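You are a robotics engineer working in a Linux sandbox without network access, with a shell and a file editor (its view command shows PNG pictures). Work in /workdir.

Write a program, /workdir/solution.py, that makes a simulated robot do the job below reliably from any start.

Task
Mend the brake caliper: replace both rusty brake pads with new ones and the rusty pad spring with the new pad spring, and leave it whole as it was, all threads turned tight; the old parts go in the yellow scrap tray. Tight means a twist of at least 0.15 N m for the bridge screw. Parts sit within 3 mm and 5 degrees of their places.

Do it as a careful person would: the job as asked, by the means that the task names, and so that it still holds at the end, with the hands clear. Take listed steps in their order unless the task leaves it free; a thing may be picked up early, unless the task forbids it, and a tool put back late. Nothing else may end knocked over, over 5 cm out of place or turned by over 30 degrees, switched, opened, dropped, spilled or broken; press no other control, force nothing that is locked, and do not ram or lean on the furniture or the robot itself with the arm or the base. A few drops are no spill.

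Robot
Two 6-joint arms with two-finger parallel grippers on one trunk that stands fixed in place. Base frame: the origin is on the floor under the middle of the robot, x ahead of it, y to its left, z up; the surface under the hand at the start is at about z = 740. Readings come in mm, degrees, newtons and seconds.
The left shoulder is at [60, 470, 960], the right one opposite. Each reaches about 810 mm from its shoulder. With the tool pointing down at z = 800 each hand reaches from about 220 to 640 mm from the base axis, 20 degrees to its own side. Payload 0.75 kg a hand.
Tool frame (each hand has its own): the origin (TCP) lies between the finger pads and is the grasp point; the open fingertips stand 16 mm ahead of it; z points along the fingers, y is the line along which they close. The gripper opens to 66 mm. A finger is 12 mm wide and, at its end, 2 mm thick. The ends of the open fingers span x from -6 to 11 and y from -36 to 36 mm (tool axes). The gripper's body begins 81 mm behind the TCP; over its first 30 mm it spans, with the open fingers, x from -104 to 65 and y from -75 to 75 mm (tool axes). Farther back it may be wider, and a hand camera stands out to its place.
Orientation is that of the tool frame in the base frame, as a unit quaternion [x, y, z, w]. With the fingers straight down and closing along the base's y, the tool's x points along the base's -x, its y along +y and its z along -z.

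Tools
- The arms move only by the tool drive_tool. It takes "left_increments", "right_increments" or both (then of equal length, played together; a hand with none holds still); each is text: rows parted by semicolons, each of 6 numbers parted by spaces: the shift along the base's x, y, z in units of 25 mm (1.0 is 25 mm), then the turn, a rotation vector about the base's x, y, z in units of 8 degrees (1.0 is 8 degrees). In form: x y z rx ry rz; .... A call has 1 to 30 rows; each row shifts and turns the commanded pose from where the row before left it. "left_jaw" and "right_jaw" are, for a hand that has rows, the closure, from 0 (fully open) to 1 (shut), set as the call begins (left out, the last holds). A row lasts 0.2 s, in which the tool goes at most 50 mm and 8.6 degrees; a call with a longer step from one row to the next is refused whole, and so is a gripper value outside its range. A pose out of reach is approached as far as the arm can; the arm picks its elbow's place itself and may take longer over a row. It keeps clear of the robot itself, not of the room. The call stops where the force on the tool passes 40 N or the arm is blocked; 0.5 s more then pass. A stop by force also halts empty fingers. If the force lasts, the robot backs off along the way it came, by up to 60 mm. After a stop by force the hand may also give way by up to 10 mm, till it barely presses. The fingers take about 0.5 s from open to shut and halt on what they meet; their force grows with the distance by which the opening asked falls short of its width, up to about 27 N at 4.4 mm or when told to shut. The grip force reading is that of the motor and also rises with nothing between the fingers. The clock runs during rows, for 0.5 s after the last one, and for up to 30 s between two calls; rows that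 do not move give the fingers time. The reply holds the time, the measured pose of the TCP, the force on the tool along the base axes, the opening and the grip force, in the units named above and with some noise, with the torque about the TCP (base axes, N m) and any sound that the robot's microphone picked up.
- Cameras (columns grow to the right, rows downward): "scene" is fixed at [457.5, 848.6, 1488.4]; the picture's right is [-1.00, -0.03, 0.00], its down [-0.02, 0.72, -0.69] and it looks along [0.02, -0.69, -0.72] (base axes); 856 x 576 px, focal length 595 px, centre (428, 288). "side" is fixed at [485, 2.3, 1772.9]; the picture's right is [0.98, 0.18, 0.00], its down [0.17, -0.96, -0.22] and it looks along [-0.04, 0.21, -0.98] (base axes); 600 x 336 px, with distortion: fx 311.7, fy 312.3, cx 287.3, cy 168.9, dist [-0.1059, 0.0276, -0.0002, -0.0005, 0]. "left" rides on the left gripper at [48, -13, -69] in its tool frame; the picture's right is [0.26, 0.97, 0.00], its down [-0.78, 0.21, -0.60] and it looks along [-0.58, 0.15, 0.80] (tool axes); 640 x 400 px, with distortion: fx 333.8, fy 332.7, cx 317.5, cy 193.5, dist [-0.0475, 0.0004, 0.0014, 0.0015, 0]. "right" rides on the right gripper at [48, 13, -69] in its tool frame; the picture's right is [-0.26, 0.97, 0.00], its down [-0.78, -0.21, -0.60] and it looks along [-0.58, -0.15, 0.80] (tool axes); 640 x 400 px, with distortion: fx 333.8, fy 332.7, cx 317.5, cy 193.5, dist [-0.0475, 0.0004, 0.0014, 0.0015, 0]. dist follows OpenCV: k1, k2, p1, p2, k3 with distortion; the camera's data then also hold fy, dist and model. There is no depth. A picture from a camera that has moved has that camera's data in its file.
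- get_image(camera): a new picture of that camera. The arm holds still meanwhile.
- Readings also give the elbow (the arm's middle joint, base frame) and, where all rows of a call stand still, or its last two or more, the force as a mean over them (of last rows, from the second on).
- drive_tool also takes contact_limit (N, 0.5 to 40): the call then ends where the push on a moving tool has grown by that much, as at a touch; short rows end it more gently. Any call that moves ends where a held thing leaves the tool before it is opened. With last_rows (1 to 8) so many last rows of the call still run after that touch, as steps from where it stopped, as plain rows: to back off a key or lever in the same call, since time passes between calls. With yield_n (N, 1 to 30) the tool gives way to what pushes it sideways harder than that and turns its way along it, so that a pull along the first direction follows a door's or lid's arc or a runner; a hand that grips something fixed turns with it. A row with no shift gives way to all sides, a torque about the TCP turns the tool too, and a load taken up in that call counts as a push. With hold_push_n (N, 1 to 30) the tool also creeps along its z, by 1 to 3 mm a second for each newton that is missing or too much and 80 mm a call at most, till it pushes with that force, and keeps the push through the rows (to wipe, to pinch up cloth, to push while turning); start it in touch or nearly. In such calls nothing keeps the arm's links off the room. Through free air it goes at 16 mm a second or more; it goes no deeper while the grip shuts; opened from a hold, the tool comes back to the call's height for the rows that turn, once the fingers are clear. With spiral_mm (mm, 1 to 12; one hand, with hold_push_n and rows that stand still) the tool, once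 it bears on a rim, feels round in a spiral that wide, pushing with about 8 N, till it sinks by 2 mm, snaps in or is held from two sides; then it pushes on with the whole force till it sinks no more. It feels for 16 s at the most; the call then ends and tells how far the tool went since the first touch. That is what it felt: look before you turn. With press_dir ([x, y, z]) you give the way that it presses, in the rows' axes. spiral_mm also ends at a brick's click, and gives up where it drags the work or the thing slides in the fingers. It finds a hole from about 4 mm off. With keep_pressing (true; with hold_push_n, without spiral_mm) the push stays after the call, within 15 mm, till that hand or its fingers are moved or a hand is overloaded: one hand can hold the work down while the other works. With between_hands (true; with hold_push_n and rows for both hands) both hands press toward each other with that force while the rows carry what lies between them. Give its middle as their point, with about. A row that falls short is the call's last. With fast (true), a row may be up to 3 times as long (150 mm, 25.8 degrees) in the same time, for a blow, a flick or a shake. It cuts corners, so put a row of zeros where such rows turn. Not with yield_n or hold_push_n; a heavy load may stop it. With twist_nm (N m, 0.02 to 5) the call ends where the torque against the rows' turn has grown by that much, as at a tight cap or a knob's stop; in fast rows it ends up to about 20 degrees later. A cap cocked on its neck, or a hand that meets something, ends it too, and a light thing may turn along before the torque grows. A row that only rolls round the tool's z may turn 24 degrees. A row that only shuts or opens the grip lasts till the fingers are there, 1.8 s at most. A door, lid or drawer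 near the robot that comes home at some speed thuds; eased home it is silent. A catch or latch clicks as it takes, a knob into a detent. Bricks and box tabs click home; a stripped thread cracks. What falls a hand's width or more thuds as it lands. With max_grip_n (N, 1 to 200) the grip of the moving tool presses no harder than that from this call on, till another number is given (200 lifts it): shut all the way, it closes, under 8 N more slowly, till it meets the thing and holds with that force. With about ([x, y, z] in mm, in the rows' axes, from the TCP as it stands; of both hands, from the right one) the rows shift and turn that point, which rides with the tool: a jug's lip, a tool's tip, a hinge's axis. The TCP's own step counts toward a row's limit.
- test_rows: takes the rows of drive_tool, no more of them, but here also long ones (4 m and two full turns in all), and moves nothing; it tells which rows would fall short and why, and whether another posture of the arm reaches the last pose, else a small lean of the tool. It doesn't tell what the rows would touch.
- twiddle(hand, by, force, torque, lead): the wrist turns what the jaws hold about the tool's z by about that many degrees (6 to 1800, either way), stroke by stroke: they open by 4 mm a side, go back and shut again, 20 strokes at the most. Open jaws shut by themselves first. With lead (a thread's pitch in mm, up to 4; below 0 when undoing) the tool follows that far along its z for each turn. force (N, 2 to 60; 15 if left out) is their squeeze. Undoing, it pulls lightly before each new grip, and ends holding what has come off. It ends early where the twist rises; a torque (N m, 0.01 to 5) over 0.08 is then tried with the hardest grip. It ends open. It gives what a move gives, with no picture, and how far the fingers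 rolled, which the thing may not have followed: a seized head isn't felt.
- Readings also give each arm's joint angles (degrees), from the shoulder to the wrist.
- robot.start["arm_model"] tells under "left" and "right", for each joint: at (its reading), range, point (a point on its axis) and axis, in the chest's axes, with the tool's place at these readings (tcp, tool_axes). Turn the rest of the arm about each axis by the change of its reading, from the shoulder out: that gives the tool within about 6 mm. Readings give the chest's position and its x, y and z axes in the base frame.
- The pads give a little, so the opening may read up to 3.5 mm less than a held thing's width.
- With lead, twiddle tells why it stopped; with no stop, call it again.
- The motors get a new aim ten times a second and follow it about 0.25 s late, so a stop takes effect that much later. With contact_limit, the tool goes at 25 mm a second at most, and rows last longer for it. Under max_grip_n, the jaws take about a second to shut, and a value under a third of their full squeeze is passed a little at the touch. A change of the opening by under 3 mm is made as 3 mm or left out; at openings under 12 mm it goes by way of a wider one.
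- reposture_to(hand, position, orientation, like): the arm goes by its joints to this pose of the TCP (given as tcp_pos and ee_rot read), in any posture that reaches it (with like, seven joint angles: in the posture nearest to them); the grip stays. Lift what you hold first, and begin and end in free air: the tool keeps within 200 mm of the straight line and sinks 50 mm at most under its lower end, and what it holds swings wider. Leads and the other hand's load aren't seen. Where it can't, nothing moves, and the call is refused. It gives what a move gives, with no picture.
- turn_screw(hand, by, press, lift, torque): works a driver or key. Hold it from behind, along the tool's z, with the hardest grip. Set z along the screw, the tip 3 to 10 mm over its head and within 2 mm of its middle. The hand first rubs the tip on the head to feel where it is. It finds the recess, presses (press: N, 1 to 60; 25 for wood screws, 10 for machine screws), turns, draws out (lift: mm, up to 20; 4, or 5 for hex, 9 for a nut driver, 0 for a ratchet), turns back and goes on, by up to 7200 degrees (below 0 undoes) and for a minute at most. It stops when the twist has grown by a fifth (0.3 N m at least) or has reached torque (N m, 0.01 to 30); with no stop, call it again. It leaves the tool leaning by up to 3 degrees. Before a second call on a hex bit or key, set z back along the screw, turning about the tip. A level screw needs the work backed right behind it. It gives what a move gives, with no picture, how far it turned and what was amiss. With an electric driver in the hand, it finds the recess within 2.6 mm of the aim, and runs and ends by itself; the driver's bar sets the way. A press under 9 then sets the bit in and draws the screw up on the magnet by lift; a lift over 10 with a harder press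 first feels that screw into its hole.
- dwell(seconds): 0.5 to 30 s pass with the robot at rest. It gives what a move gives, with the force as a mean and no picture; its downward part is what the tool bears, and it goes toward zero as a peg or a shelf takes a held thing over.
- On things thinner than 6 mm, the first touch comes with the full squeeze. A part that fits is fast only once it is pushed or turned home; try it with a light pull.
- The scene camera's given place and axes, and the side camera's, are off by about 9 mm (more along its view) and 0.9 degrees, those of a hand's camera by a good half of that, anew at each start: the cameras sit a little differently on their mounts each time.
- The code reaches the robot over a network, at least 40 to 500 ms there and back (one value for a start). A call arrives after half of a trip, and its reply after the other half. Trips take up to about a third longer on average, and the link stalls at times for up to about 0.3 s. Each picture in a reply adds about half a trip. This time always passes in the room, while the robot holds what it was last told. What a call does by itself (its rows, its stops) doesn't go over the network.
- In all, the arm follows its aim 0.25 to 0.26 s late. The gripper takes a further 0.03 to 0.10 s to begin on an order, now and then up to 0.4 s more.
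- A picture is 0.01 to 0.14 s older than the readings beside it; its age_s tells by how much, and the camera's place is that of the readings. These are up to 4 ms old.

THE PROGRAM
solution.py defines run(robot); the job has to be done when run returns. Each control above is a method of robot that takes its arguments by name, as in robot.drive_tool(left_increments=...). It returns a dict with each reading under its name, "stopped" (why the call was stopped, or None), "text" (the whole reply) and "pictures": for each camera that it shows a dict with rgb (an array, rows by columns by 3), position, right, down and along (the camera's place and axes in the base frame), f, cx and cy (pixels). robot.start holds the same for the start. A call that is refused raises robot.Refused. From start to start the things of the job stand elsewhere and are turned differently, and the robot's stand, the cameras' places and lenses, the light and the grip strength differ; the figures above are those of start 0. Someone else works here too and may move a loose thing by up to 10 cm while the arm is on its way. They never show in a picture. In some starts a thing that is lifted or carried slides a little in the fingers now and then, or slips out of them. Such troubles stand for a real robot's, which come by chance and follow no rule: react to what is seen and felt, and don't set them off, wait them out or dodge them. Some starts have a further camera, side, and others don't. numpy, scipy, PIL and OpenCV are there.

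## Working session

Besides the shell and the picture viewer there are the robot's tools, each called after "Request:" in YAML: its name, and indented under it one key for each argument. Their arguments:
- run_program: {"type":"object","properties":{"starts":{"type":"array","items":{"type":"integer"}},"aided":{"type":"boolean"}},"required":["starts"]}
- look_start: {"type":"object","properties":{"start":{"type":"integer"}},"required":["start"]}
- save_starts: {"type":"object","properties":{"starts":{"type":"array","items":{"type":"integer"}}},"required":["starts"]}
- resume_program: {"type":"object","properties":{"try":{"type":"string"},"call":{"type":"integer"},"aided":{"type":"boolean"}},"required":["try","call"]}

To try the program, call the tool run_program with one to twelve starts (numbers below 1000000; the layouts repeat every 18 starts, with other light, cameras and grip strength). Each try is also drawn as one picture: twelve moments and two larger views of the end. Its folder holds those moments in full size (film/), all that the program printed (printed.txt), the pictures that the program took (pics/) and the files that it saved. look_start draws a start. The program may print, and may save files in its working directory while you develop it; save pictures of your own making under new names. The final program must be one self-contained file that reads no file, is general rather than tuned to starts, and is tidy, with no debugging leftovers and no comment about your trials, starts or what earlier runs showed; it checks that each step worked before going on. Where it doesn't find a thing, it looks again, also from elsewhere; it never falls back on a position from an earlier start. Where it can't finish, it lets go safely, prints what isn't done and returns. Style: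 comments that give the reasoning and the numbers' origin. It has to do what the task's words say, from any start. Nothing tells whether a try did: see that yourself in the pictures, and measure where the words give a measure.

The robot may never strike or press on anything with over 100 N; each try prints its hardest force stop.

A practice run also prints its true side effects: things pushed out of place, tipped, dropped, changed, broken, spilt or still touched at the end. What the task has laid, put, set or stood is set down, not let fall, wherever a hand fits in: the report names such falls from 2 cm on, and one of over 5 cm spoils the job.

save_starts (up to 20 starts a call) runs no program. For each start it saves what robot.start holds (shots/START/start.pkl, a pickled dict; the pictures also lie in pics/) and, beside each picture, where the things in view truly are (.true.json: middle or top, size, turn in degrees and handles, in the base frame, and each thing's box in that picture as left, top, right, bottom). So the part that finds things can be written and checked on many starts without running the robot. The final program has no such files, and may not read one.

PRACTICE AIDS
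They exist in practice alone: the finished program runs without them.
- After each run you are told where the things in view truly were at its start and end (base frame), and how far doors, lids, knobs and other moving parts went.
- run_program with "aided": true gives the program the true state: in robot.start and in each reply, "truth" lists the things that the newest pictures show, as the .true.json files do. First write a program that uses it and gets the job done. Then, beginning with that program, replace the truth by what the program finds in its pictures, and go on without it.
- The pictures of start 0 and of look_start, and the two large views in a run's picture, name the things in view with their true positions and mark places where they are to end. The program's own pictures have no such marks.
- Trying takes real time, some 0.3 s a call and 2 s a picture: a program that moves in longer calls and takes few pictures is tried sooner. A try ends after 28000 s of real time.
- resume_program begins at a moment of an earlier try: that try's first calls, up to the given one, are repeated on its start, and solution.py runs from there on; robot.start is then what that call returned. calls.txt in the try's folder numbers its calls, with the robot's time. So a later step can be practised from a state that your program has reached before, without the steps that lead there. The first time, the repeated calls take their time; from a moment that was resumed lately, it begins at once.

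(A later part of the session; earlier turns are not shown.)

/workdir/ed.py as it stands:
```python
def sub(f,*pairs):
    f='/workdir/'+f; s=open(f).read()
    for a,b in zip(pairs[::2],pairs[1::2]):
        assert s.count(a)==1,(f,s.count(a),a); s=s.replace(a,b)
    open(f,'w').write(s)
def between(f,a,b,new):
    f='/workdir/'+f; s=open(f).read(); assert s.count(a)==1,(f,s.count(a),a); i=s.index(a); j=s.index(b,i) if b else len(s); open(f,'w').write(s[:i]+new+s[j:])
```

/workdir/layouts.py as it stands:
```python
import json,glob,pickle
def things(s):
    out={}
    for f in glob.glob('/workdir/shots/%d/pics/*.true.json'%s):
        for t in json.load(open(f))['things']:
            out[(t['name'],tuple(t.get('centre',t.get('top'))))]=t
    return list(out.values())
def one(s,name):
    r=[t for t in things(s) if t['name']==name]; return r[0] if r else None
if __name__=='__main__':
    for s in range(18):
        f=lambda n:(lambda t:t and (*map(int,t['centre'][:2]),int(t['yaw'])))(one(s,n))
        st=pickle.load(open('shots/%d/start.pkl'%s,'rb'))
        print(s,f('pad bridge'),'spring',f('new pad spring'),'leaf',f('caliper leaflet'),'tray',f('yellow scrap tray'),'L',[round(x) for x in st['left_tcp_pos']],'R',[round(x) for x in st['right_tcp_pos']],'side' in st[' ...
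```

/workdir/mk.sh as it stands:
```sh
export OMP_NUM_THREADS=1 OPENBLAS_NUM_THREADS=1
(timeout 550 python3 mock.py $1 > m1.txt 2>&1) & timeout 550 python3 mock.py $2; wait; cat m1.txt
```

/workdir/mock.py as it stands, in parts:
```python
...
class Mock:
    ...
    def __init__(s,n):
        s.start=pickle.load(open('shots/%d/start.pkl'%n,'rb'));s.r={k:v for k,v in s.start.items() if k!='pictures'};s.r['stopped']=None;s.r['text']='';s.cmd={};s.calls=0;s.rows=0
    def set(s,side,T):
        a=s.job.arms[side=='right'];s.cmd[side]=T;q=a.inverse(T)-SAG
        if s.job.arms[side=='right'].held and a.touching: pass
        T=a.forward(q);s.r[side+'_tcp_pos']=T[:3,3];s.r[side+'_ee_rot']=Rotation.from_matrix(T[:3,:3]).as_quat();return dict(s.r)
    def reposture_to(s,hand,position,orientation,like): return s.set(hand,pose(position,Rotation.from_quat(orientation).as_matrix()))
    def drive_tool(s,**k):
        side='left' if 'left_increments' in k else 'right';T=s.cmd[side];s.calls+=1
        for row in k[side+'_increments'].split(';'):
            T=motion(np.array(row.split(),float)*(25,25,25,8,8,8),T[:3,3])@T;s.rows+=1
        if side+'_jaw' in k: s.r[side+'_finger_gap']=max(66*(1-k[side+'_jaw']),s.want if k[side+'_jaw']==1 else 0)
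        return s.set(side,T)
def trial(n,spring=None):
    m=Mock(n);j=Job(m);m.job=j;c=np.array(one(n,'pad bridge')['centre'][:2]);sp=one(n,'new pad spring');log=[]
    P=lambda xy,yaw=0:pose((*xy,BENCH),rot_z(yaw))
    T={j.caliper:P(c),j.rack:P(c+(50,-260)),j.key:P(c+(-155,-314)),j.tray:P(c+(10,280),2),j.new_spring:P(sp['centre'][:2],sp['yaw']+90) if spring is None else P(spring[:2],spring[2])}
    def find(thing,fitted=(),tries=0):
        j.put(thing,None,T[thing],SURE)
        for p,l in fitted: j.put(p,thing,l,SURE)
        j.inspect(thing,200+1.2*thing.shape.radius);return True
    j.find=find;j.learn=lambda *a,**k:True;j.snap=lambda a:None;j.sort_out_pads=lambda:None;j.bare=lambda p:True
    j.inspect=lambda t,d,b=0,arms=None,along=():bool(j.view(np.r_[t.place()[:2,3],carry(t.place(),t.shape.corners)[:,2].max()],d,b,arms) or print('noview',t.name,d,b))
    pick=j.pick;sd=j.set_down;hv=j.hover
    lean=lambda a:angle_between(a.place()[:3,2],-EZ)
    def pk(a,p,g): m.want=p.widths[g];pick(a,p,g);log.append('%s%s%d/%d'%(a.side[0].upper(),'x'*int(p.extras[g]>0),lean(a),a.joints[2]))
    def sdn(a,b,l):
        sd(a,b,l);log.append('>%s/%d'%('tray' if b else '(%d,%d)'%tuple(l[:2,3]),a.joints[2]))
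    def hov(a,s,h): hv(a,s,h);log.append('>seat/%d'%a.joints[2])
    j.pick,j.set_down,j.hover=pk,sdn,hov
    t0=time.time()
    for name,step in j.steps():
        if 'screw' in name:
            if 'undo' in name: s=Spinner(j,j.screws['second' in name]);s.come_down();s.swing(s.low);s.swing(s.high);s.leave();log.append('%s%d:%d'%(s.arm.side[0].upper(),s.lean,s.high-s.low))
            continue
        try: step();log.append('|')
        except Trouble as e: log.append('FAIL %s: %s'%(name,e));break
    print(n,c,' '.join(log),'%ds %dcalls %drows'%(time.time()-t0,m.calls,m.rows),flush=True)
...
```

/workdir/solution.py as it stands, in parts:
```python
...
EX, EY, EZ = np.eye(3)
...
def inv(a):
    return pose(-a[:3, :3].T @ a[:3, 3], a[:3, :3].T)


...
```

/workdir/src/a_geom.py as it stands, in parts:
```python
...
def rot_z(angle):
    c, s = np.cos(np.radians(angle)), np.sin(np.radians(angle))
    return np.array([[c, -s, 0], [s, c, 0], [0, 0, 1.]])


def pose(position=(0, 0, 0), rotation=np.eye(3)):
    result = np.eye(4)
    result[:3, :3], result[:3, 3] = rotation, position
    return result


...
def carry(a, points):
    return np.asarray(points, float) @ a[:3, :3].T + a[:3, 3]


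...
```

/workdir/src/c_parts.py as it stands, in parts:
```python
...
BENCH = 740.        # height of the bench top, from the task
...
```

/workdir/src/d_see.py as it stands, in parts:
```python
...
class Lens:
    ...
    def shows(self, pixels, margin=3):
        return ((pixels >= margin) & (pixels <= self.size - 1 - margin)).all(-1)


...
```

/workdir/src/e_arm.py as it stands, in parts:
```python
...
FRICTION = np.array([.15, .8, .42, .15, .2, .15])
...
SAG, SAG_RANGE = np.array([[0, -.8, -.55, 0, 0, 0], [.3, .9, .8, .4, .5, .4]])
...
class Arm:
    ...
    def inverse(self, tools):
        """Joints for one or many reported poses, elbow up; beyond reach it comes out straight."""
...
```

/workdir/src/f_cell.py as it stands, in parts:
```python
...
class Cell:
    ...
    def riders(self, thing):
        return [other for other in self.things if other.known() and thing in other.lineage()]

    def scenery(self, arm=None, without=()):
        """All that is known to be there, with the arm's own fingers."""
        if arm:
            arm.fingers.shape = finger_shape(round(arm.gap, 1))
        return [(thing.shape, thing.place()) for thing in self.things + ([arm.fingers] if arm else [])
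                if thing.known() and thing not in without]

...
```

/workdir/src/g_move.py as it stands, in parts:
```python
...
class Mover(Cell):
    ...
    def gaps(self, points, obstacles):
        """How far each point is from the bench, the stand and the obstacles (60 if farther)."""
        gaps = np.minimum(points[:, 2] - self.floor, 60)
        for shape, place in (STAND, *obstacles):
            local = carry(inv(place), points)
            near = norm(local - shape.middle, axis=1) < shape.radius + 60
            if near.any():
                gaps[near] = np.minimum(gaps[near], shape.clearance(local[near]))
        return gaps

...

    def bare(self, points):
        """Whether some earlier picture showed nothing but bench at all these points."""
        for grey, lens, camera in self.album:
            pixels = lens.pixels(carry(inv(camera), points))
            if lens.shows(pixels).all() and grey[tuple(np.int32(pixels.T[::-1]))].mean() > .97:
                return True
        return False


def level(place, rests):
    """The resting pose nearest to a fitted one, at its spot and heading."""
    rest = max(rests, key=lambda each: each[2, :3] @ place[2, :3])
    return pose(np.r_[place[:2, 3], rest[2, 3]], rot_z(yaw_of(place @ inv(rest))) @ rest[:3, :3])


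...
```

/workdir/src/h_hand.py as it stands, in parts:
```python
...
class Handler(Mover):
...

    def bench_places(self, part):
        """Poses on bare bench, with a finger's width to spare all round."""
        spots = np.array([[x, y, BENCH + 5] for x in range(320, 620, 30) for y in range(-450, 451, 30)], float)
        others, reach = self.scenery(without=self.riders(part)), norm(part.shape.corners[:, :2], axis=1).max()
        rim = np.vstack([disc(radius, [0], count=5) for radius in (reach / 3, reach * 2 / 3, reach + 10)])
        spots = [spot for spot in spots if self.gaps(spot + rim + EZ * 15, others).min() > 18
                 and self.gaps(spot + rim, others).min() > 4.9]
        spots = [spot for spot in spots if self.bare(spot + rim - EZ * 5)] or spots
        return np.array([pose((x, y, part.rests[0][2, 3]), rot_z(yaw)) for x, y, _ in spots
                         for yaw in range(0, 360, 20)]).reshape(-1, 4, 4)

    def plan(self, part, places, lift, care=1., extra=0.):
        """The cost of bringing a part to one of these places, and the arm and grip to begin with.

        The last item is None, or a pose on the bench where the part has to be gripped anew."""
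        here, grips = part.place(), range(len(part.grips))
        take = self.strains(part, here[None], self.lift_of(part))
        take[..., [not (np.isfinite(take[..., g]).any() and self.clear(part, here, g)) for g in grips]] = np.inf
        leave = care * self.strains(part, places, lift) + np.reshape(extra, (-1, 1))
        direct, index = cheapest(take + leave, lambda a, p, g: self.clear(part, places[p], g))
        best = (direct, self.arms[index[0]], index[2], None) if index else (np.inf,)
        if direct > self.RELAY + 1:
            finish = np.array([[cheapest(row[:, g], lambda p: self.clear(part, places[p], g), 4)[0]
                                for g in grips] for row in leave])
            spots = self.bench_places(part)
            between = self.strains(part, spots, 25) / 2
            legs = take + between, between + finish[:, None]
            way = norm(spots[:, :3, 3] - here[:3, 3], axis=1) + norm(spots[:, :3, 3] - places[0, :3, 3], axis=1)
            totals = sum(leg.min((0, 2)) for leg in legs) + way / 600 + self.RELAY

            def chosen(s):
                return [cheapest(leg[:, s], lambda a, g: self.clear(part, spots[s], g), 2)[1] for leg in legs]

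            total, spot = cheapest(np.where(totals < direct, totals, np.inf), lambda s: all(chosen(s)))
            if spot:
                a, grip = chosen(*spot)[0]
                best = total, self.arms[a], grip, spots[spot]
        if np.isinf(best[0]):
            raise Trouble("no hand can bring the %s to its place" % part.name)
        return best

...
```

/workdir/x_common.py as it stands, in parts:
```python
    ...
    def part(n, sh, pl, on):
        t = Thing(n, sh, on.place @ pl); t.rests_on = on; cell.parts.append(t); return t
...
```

```bash
cd /workdir; python3 - <<'EOF'
from ed import *
between('src/h_hand.py','    def bench_places','    def plan','''    def bench_places(self, part):
        """Poses on bare bench that leave 20 mm free all round the part."""
        xs, ys = np.arange(240, 700, 5.), np.arange(-540, 540, 5.)
        ground = np.stack(np.meshgrid(xs, ys, [BENCH], indexing="ij"), -1).reshape(-1, 3)
        others = self.scenery(without=self.riders(part))
        free = np.min([self.gaps(ground + EZ * height, others) - height for height in (2, 14)], axis=0) > -.1
        places = np.array([pose((x, y, part.rests[0][2, 3]), rot_z(yaw)) for x in range(320, 621, 25)
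                           for y in range(-450, 451, 25) for yaw in range(0, 360, 20)])
        points = places[:, :2, :3] @ part.shape.spots[::10].T + places[:, :2, 3:]
        cells = np.int32((points[:, 0] - xs[0]) / 5), np.int32((points[:, 1] - ys[0]) / 5)
        for usable in (free & self.bare(ground), free):
            margin = 5 * cv2.distanceTransform(np.uint8(usable).reshape(len(xs), -1), cv2.DIST_L2, 3)
            fitting = margin[cells].min(1) > 20
            if fitting.sum() > 100:
                break
        return places[fitting]

''')
between('src/g_move.py','    def bare','\n\ndef level','''    def bare(self, points):
        """For each point, whether some earlier picture showed plain bench there."""
        seen = np.zeros(len(points), bool)
        for grey, lens, camera in self.album:
            local = carry(inv(camera), points)
            pixels = lens.pixels(local)
            shown = lens.shows(pixels) & (local[:, 2] > 50)
            seen[shown] |= grey[tuple(np.int32(pixels[shown].T[::-1]))]
        return seen
''')
sub('src/g_move.py','''        """How far each point is from the bench, the stand and the obstacles (60 if farther)."""
        gaps = np.minimum(points[:, 2] - self.floor, 60)
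''','''        """How far each point is from the bench, the stand and the obstacles (60 if farther)."""
        gaps = np.minimum(points[:, 2] - self.floor, 60.)
''')
sub('mock.py',"s.cmd[side]=T;q=a.inverse(T)-SAG\n        if s.job.arms[side=='right'].held and a.touching: pass\n","s.cmd[side]=T;q=a.inverse(T)-SAG;q=s.q[side]=np.clip(s.q.get(side,q),q-FRICTION,q+FRICTION)\n","s.cmd={};","s.cmd={};s.q={};","s.rows+=1\n","s.rows+=1;s.set(side,T)\n","j.bare=lambda p:True","j.bare=lambda p:np.ones(len(p),bool)")
EOF
sh mk.sh "0 1 2 5" "4 9 15 17"
```

```text
4 [475.  50.] | L0:320 R20:100 L14/40 >(345,150)/101 | L14/42 >tray/95 | L14/45 >tray/98 | L24/41 >tray/101 | R0/63 >(345,-50)/64 L15/49 >seat/44 | R5/50 >(345,-50)/55 L25/60 >seat/40 | R5/65 >(445,-325)/98 R40/124 >seat/24 | L19/102 >seat/47 | 25s 284calls 2933rows
9 [ 525. -100.] | R25:100 R0:320 R19/43 >(345,-150)/64 | R14/42 >(370,25)/59 L0/51 >tray/64 | R14/42 >(395,25)/54 L5/49 >tray/52 | R30/39 >(395,50)/68 L5/54 >tray/49 | R15/51 >seat/41 | R30/56 >seat/39 | R14/94 >seat/41 | R20/68 >seat/43 | 19s 272calls 2617rows
15 [525. 100.] | L0:320 L25:100 L19/42 >(395,150)/100 | L14/42 >tray/85 | L15/44 >tray/74 | L30/40 >tray/58 | R30/36 >(420,0)/57 L15/51 >seat/41 | R10/43 >(395,-25)/50 L30/58 >seat/38 | R5/84 >(345,-25)/50 L14/60 >seat/41 | L19/96 >seat/41 | 20s 281calls 2793rows
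noview new spring 253.67488798311553 0
17 [475.  50.] | L0:320 R20:100 L14/40 >(345,150)/101 | L14/42 >tray/95 | L14/45 >tray/98 | L25/41 >tray/101 | R5/48 >(370,-25)/58 L15/52 >seat/44 | R0/63 >(370,-75)/64 L25/52 >seat/40 | FAIL fit the new spring: no hand can bring the new spring to its place 17s 219calls 2278rows
0 [475. 150.] | L0:320 L0:320 L0/53 >(345,150)/88 | L0/54 >tray/81 | L0/57 >tray/99 | L5/46 >tray/87 | R5/44 >(320,25)/41 L5/54 >seat/51 | R20/40 >(320,50)/49 L10/53 >seat/52 | L10/34 >seat/64 | L0/88 >seat/53 | 19s 250calls 2390rows
1 [ 475. -150.] | R0:320 R0:320 R0/53 >(345,-150)/88 | R0/54 >(345,0)/48 L0/48 >tray/68 | R5/61 >(345,0)/54 L5/54 >tray/51 | R5/46 >(345,0)/53 L5/51 >tray/51 | R0/85 >seat/56 | R5/68 >seat/45 | FAIL fit the new spring: no hand can bring the new spring to its place 17s 231calls 2262rows
2 [475.  50.] | L0:320 R20:100 L14/40 >(345,150)/101 | L14/42 >tray/95 | L14/45 >tray/98 | L25/41 >tray/101 | R5/48 >(370,-25)/58 L15/52 >seat/44 | R0/63 >(370,-75)/64 L25/52 >seat/40 | R39/44 >seat/21 | L19/102 >seat/47 | 19s 264calls 2758rows
5 [475. -50.] | L20:100 R0:320 R14/42 >(345,-150)/90 | L40/24 >tray/107 | L35/40 >tray/54 | R25/41 >(370,50)/60 L0/56 >tray/54 | R14/67 >seat/44 | R25/66 >seat/42 | R14/100 >seat/41 | R20/91 >seat/47 | 15s 243calls 2520rows
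```

```bash
cd /workdir && ls && wc -l src/*.py && cat src/a_geom.py src/b_shape.py src/c_parts.py
```

```text
__pycache__
an1.py
an2.py
an3.py
an4.py
an5.py
an6.py
build.sh
cal0.pkl
cal1.pkl
d3
dev.py
ed.py
finger.pkl
kin.py
layouts.py
lg.py
lib0.py
m1.txt
m_boss.py
m_cal.py
m_cal2.py
m_finger.py
m_kin.py
m_rack.py
m_spring.py
m_steel.py
meas.py
mk.sh
mock.py
mont.py
old
pics
pl6.py
plot.py
runs
s014.pkl
s015.pkl
s016.pkl
shots
shv.py
solution.py
src
start0
summ.py
t_hunt.py
v
x1.py
x2.py
x3.py
x4.py
x5.py
x6.py
x_common.py
zoom.py
  111 src/a_geom.py
   82 src/b_shape.py
  138 src/c_parts.py
  280 src/d_see.py
  216 src/e_arm.py
  129 src/f_cell.py
  194 src/g_move.py
  179 src/h_hand.py
  142 src/i_screw.py
  262 src/j_job.py
 1733 total
from functools import lru_cache

import cv2
import numpy as np
from scipy.spatial import ConvexHull
from scipy.spatial.transform import Rotation

norm = np.linalg.norm
EX, EY, EZ = np.eye(3)
ORIGIN = np.zeros(3)


# ---------------------------------------------------------------------------------------------
# Poses. A pose is a 4 x 4 matrix in mm. A small change of a pose is six numbers: a shift in mm
# and a rotation vector in degrees, both along the base axes, turning about a named point.
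# ---------------------------------------------------------------------------------------------

def turn(vector):
    return Rotation.from_rotvec(vector, degrees=True).as_matrix()


def turn_of(matrix):
    return Rotation.from_matrix(matrix).as_rotvec(degrees=True)


def rot_x(angle):
    c, s = np.cos(np.radians(angle)), np.sin(np.radians(angle))
    return np.array([[1., 0, 0], [0, c, -s], [0, s, c]])


def rot_y(angle):
    c, s = np.cos(np.radians(angle)), np.sin(np.radians(angle))
    return np.array([[c, 0, s], [0, 1., 0], [-s, 0, c]])


def rot_z(angle):
    c, s = np.cos(np.radians(angle)), np.sin(np.radians(angle))
    return np.array([[c, -s, 0], [s, c, 0], [0, 0, 1.]])


def pose(position=(0, 0, 0), rotation=np.eye(3)):
    result = np.eye(4)
    result[:3, :3], result[:3, 3] = rotation, position
    return result


def inv(a):
    return pose(-a[:3, :3].T @ a[:3, 3], a[:3, :3].T)


def carry(a, points):
    return np.asarray(points, float) @ a[:3, :3].T + a[:3, 3]


def shifted(a, shift):
    return pose(shift) @ a


def raised(a, height):
    return shifted(a, EZ * height)


def backed(tool, distance):
    """The tool drawn back along its fingers."""
    return tool @ pose((0, 0, -distance))


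def motion(change, about=ORIGIN):
    """The pose that applies a change of six numbers about the given point."""
    rotation = turn(change[3:])
    return pose(about + change[:3] - rotation @ about, rotation)


def turned(a, vector, about):
    return motion(np.r_[ORIGIN, vector], about) @ a


def change_between(a, b, about=None):
    """The six numbers that take pose a to pose b, about a's origin unless a point is given."""
    about = a[:3, 3] if about is None else about
    step = b @ inv(a)
    return np.r_[carry(step, about) - about, turn_of(step[:3, :3])]


def unit(vector):
    return vector / norm(vector, axis=-1, keepdims=True)


def angle_between(a, b):
    return np.degrees(np.arccos(np.clip(unit(a) @ unit(b), -1, 1)))


def yaw_of(a):
    return np.degrees(np.arctan2(a[1, 0], a[0, 0]))


def wrapped(angle, period=360):
    return (angle + period / 2) % period - period / 2


def spread(mm, degrees):
    """Covariance of a change, from standard deviations (one number, or one for each axis)."""
    return np.diag(np.r_[np.ones(3) * mm, np.ones(3) * degrees] ** 2)


def lever(offset):
    """Maps a change about one point to the same change about a point lying `offset` from it."""
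    result = np.eye(6)
    result[:3, 3:] = np.radians(np.cross(offset, np.eye(3)))
    return result


# ---------------------------------------------------------------------------------------------
# Shapes. Every thing is a few convex solids, each of one paint.
# ---------------------------------------------------------------------------------------------

GREY, DARK, YELLOW, RED, RUST, BLUE, TEAL, GREEN, STEEL = range(9)


class Solid:
    """A convex hull. `trust` weighs its outline in a fit; at 0 it only hides what lies behind."""

    def __init__(self, points, paint, trust=1.0):
        self.points, self.paint, self.trust = np.asarray(points, float), paint, trust
        hull = ConvexHull(self.points)
        _, first, face = np.unique(hull.equations.round(3) + 0.0, axis=0, return_index=True,
                                   return_inverse=True)
        self.planes, face = hull.equations[first], face.ravel()
        self.edges = [(*sorted(set(hull.simplices[i]) & set(hull.simplices[j])), face[i], face[j])
                      for i, near in enumerate(hull.neighbors) for j in near
                      if i < j and face[i] != face[j]]


class Shape:
    """Solids that move as one, with points every 1.5 mm along their edges."""

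    def __init__(self, solids):
        self.solids = solids
        self.planes = np.vstack([s.planes for s in solids])
        self.starts = np.cumsum([0] + [len(s.planes) for s in solids[:-1]])
        self.paints = np.array([s.paint for s in solids])
        self.corners = np.vstack([s.points for s in solids])
        self.middle = (self.corners.min(0) + self.corners.max(0)) / 2
        self.radius = norm(self.corners - self.middle, axis=1).max()
        rows = []
        for solid, start in zip(solids, self.starts):
            for a, b, face, other in solid.edges if solid.trust else []:
                a, b = solid.points[a], solid.points[b]
                count = int(np.ceil(norm(b - a) / 1.5))
                rows += [np.r_[a + (b - a) * (k + .5) / count, (b - a) / count, start + face,
                               start + other, solid.paint, solid.trust] for k in range(count)]
        rows = np.array(rows).reshape(-1, 10)
        self.spots, self.steps, self.trust = rows[:, :3], rows[:, 3:6], rows[:, 9]
        self.faces, self.spot_paint = rows[:, 6:8].astype(int), rows[:, 8].astype(int)

    def hit(self, origin, rays):
        """How far along each ray (in its own lengths) the shape begins, and the paint there."""
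        slope = (rays @ self.planes[:, :3].T).astype(np.float32)
        slope[slope == 0] = 1e-9
        reach = -(self.planes[:, :3] @ origin + self.planes[:, 3]).astype(np.float32) / slope
        enter = np.maximum.reduceat(np.where(slope < 0, reach, -np.inf), self.starts, axis=1)
        leave = np.minimum.reduceat(np.where(slope > 0, reach, np.inf), self.starts, axis=1)
        enter[(enter >= leave) | (leave <= 0)] = np.inf
        return enter.min(1), self.paints[enter.argmin(1)]

    def clearance(self, points):
        """A lower bound on each point's distance from the shape; below 0 inside it."""
        depth = points @ self.planes[:, :3].T + self.planes[:, 3]
        return np.maximum.reduceat(depth, self.starts, axis=1).min(1)


def joined(*members):
    """One shape from several, each given with its place."""
    return Shape([Solid(carry(place, solid.points), solid.paint, solid.trust)
                  for shape, place in members for solid in shape.solids])


def box(xs, ys, zs):
    return np.array([[x, y, z] for x in xs for y in ys for z in zs], float)


def slab(half_x, half_y, radius, zs, middle=(0, 0), count=5):
    """Corner points of an upright prism over a rectangle with rounded corners."""
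    arc = np.radians(np.linspace(0, 90, count))
    quarter = np.c_[half_x - radius + radius * np.cos(arc), half_y - radius + radius * np.sin(arc)]
    ring = np.vstack([quarter * (a, b) for a in (1, -1) for b in (1, -1)])
    return np.array([[x + middle[0], y + middle[1], z]
                     for x, y in np.unique(ring.round(6), axis=0) for z in zs])


def disc(radius, zs, middle=(0, 0), count=6):
    return slab(radius, radius, radius, zs, middle, count)


# ---------------------------------------------------------------------------------------------
# The things of the job. Sizes are in mm, measured by fitting these solids to close pictures.
# Fixtures have their origin on the bench under their middle; loose parts as noted.
# ---------------------------------------------------------------------------------------------

BENCH = 740.        # height of the bench top, from the task
DECK = 96.          # the caliper's machined top face, over the bench
SCREW_SPAN = 56.    # each threaded hole lies this far along the caliper from its middle
PAD_SEAT = 18.5     # a seated pad's middle lies this far from the disc's middle plane
PAD_HEIGHT = 76.    # and this high over the bench
SPRING_SEAT = 90.   # the spring lies on the pads' shoulders, between their tabs
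HEAD_SEAT = 112.    # a tight screw's head bears on the bridge at this height
PITCH = 1.25        # M8
SCREW_FREE = 7.7    # a screw that has left its thread stands this much higher
TRAY_FLOOR = 4.

# Paint, then mean and deviation of colour_features() for it.
PAINTS = [(GREY, (-.1, 0, 0), (.3, .04, .07)), (DARK, (-1.3, 0, 0), (.35, .06, .08)),
          (YELLOW, (-.45, .17, -1.1), (.35, .08, .35)), (RED, (-.8, 1.0, -.5), (.3, .3, .2)),
          (RUST, (-1., .35, -.4), (.35, .1, .14)), (BLUE, (-.6, -.55, .85), (.35, .2, .25)),
          (TEAL, (-.85, -.45, .35), (.3, .13, .1)), (GREEN, (-.6, -.7, -.2), (.3, .2, .12))]


def across(points):
    """Lays an upright prism along x: its outline then spans y and z."""
    return points[:, [2, 0, 1]]


@lru_cache(maxsize=200)
def finger_shape(gap):
    """Both fingers at an opening, in the tool's axes: a wedge to the tip, and the bow behind it."""
    y = gap / 2
    wedge = np.vstack([box((-2, 8), (y, y + 1.7), [16]), box((-16.6, 16.1), (y + 4, y + 19.7), [-25])])
    bow = np.vstack([box((-17.5, 17), (y + 4, y + 21), [-23]), box((-22, 20), [y + 38], [-36]),
                     box((-36, 27), (y + 9, y + 42), [-80])])
    return Shape([Solid(points * (1, side, 1), DARK, trust)
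                  for side in (1, -1) for points, trust in ((wedge, 1), (bow, 0))])


@lru_cache(maxsize=70)
def hand_shape(gap):
    """The fingers, the gripper's body as the task gives it, and the camera's housing."""
    return Shape([*(Solid(solid.points, DARK) for solid in finger_shape(gap).solids),
                  Solid(box((-104, 65), (-75, 75), (-81, -130)), DARK),
                  Solid(box((30, 80), (-38, 38), (-54, -100)), DARK)])


def stand_shape():
    """The table that the arms stand on; it is higher than the bench."""
    return Shape([Solid(box((-200, 235), (-700, 700), (0, 150)), DARK, 0)])


def ring(points, halves, paint, trust):
    """Four solids that make up a convex body with an upright rectangular opening through it."""
    solids = []
    for side in (1, -1):
        for axis, half in enumerate(halves):
            outer = points[side * points[:, axis] > 0]
            inner = outer.copy()
            inner[:, axis] = side * half
            solids.append(Solid(np.vstack([outer, inner]), paint, trust))
    return solids


def caliper_shape():
    """Lengthwise along y. The window for the pads is 52 by 84; four pieces surround it."""
    face = slab(37.9, 67.7, 6.5, (DECK - .4, DECK - .2))
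    body = np.vstack([slab(38, 67.8, 6.5, [DECK - .4]), slab(40.7, 70.5, 10, [DECK - 3.2]),
                      slab(41.7, 71.5, 10, (44, DECK - 6)), slab(38.7, 68.5, 10, [39])])
    solids = [Solid(box((-61.7, 61.7), (-103.8, 103.8), (0, 9.7)), TEAL),
              Solid(box((-10.5, 10.5), (-72, 72), (9, 74)), GREY, 0),
              *ring(face, (26, 42), GREY, 1), *ring(body, (26.3, 42.3), RED, .3)]
    for side in (1, -1):
        solids += [Solid(box((side * 26, side * 26.3), (-42, 42), (40, DECK - .4)), DARK, 0),
                   Solid(box((-26, 26), (side * 42, side * 42.3), (40, DECK - .4)), DARK, 0),
                   Solid(np.vstack([box((-10, 10), [side * 60, side * 72], (9, 57)),
                                    box((-10, 10), [side * 90], (9, 35))]), GREY, 0),
                   Solid(disc(5.5, (DECK - 1, DECK + 4), (0, side * SCREW_SPAN), 3), GREY, 0)]
        for end in (1, -1):
            piston = np.vstack([disc(20.7, (side * 36, side * 52.2), (end * 21, 66), 4),
                                disc(17.7, [side * 55.2], (end * 21, 66), 4)])
            solids += [Solid(across(piston), RED, .2),
                       Solid(across(disc(6.4, (side * 38, side * 50.4), (end * 58, 76), 3)), DARK, .1),
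                       Solid(disc(5.3, (9.7, 14), (side * 49.3, end * 91.3), 3), GREY, .3)]
    return Shape(solids)


def rack_shape():
    """The rack of new pads; its two slots run along y."""
    return Shape([Solid(box((-42, 42), (-50, 50), (0, 19.5)), DARK),
                  Solid(box((-42, 42), (-66, 66), (0, 3)), DARK),
                  *(Solid(disc(5.3, (3, 8), (0, y), 3), GREY, .3) for y in (-58, 58))])


def key_shape():
    """The hex key in its block, about the key's shaft; the block runs along +y."""
    handle = np.vstack([slab(37.7, 8.7, 6, (100, 112)), slab(34.7, 4.7, 3, (96, 116))])
    return Shape([Solid(box((-14, 14), (-16, 114), (0, 34.5)), GREY, 0),
                  Solid(box((-14, 14), (-32, 130), (0, 8)), GREY, 0),
                  Solid(disc(3.2, (34, 90), count=3), DARK), Solid(handle, GREEN),
                  Solid(disc(6, (83.5, 98), count=3), GREEN, .2),
                  *(Solid(disc(4.6, (34.4, 34.6), (0, y)), DARK) for y in (62, 98))])


def tray_shape():
    """Lengthwise along y."""
    body = np.vstack([slab(85, 110, 18, (2, 38)), slab(83, 108, 16, (0, 40))])
    return Shape([Solid(slab(80, 105, 14, (0, TRAY_FLOOR)), YELLOW, 0), *ring(body, (77, 102), YELLOW, 1)])


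def pad_shape(plate, lining):
    """Origin in the middle of its 14 x 82 x 64 box; the lining faces +x, the tab is on top."""
    return Shape([Solid(across(slab(41, 22.9, 4.2, (-7, -2.3), (0, -9.1), 4)), plate),
                  Solid(across(slab(13.9, 15.9, 4.5, (-7, -2.3), (0, 15.9), 4)), plate),
                  Solid(across(slab(38.5, 22, 4, (-2.3, 6.8), (0, -9), 4)), lining, .15)])


def bridge_shape():
    """Origin between its feet, level with their soles; lengthwise along y."""
    bar = np.vstack([slab(13.05, 69.2, 13, (9, 15), count=7), slab(12, 68.2, 12, (8, 16), count=7)])
    return Shape([Solid(bar, YELLOW),
                  *(Solid(disc(11.9, (0, 8.5), (0, y)), YELLOW) for y in (-SCREW_SPAN, SCREW_SPAN))])


def screw_shape():
    """Origin under the head, 13 wide and 8 high; the M8 shank reaches 25 down from there."""
    return Shape([Solid(np.vstack([disc(6.5, (0, 7.5)), disc(5.9, [8.1])]), DARK),
                  Solid(disc(3.5, (-25, 0), count=4), DARK, .5)])


def spring_shape(paint):
    """Origin under its middle. A bent sheet: two flat wings along y and a hump between them."""
    solids = [Solid(box((-19, 19), (-8.2, 8.2), (11.8, 12.6)), paint)]
    for side in (1, -1):
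        wall = np.vstack([box((-19, 19), (9.9, 10.7), [0]), box((-19, 19), (7.4, 8.2), [12.6])])
        solids += [Solid(points * (1, side, 1), paint) for points in (wall, box((-19, 19), (10.6, 40), (0, .8)))]
    return Shape(solids)
```

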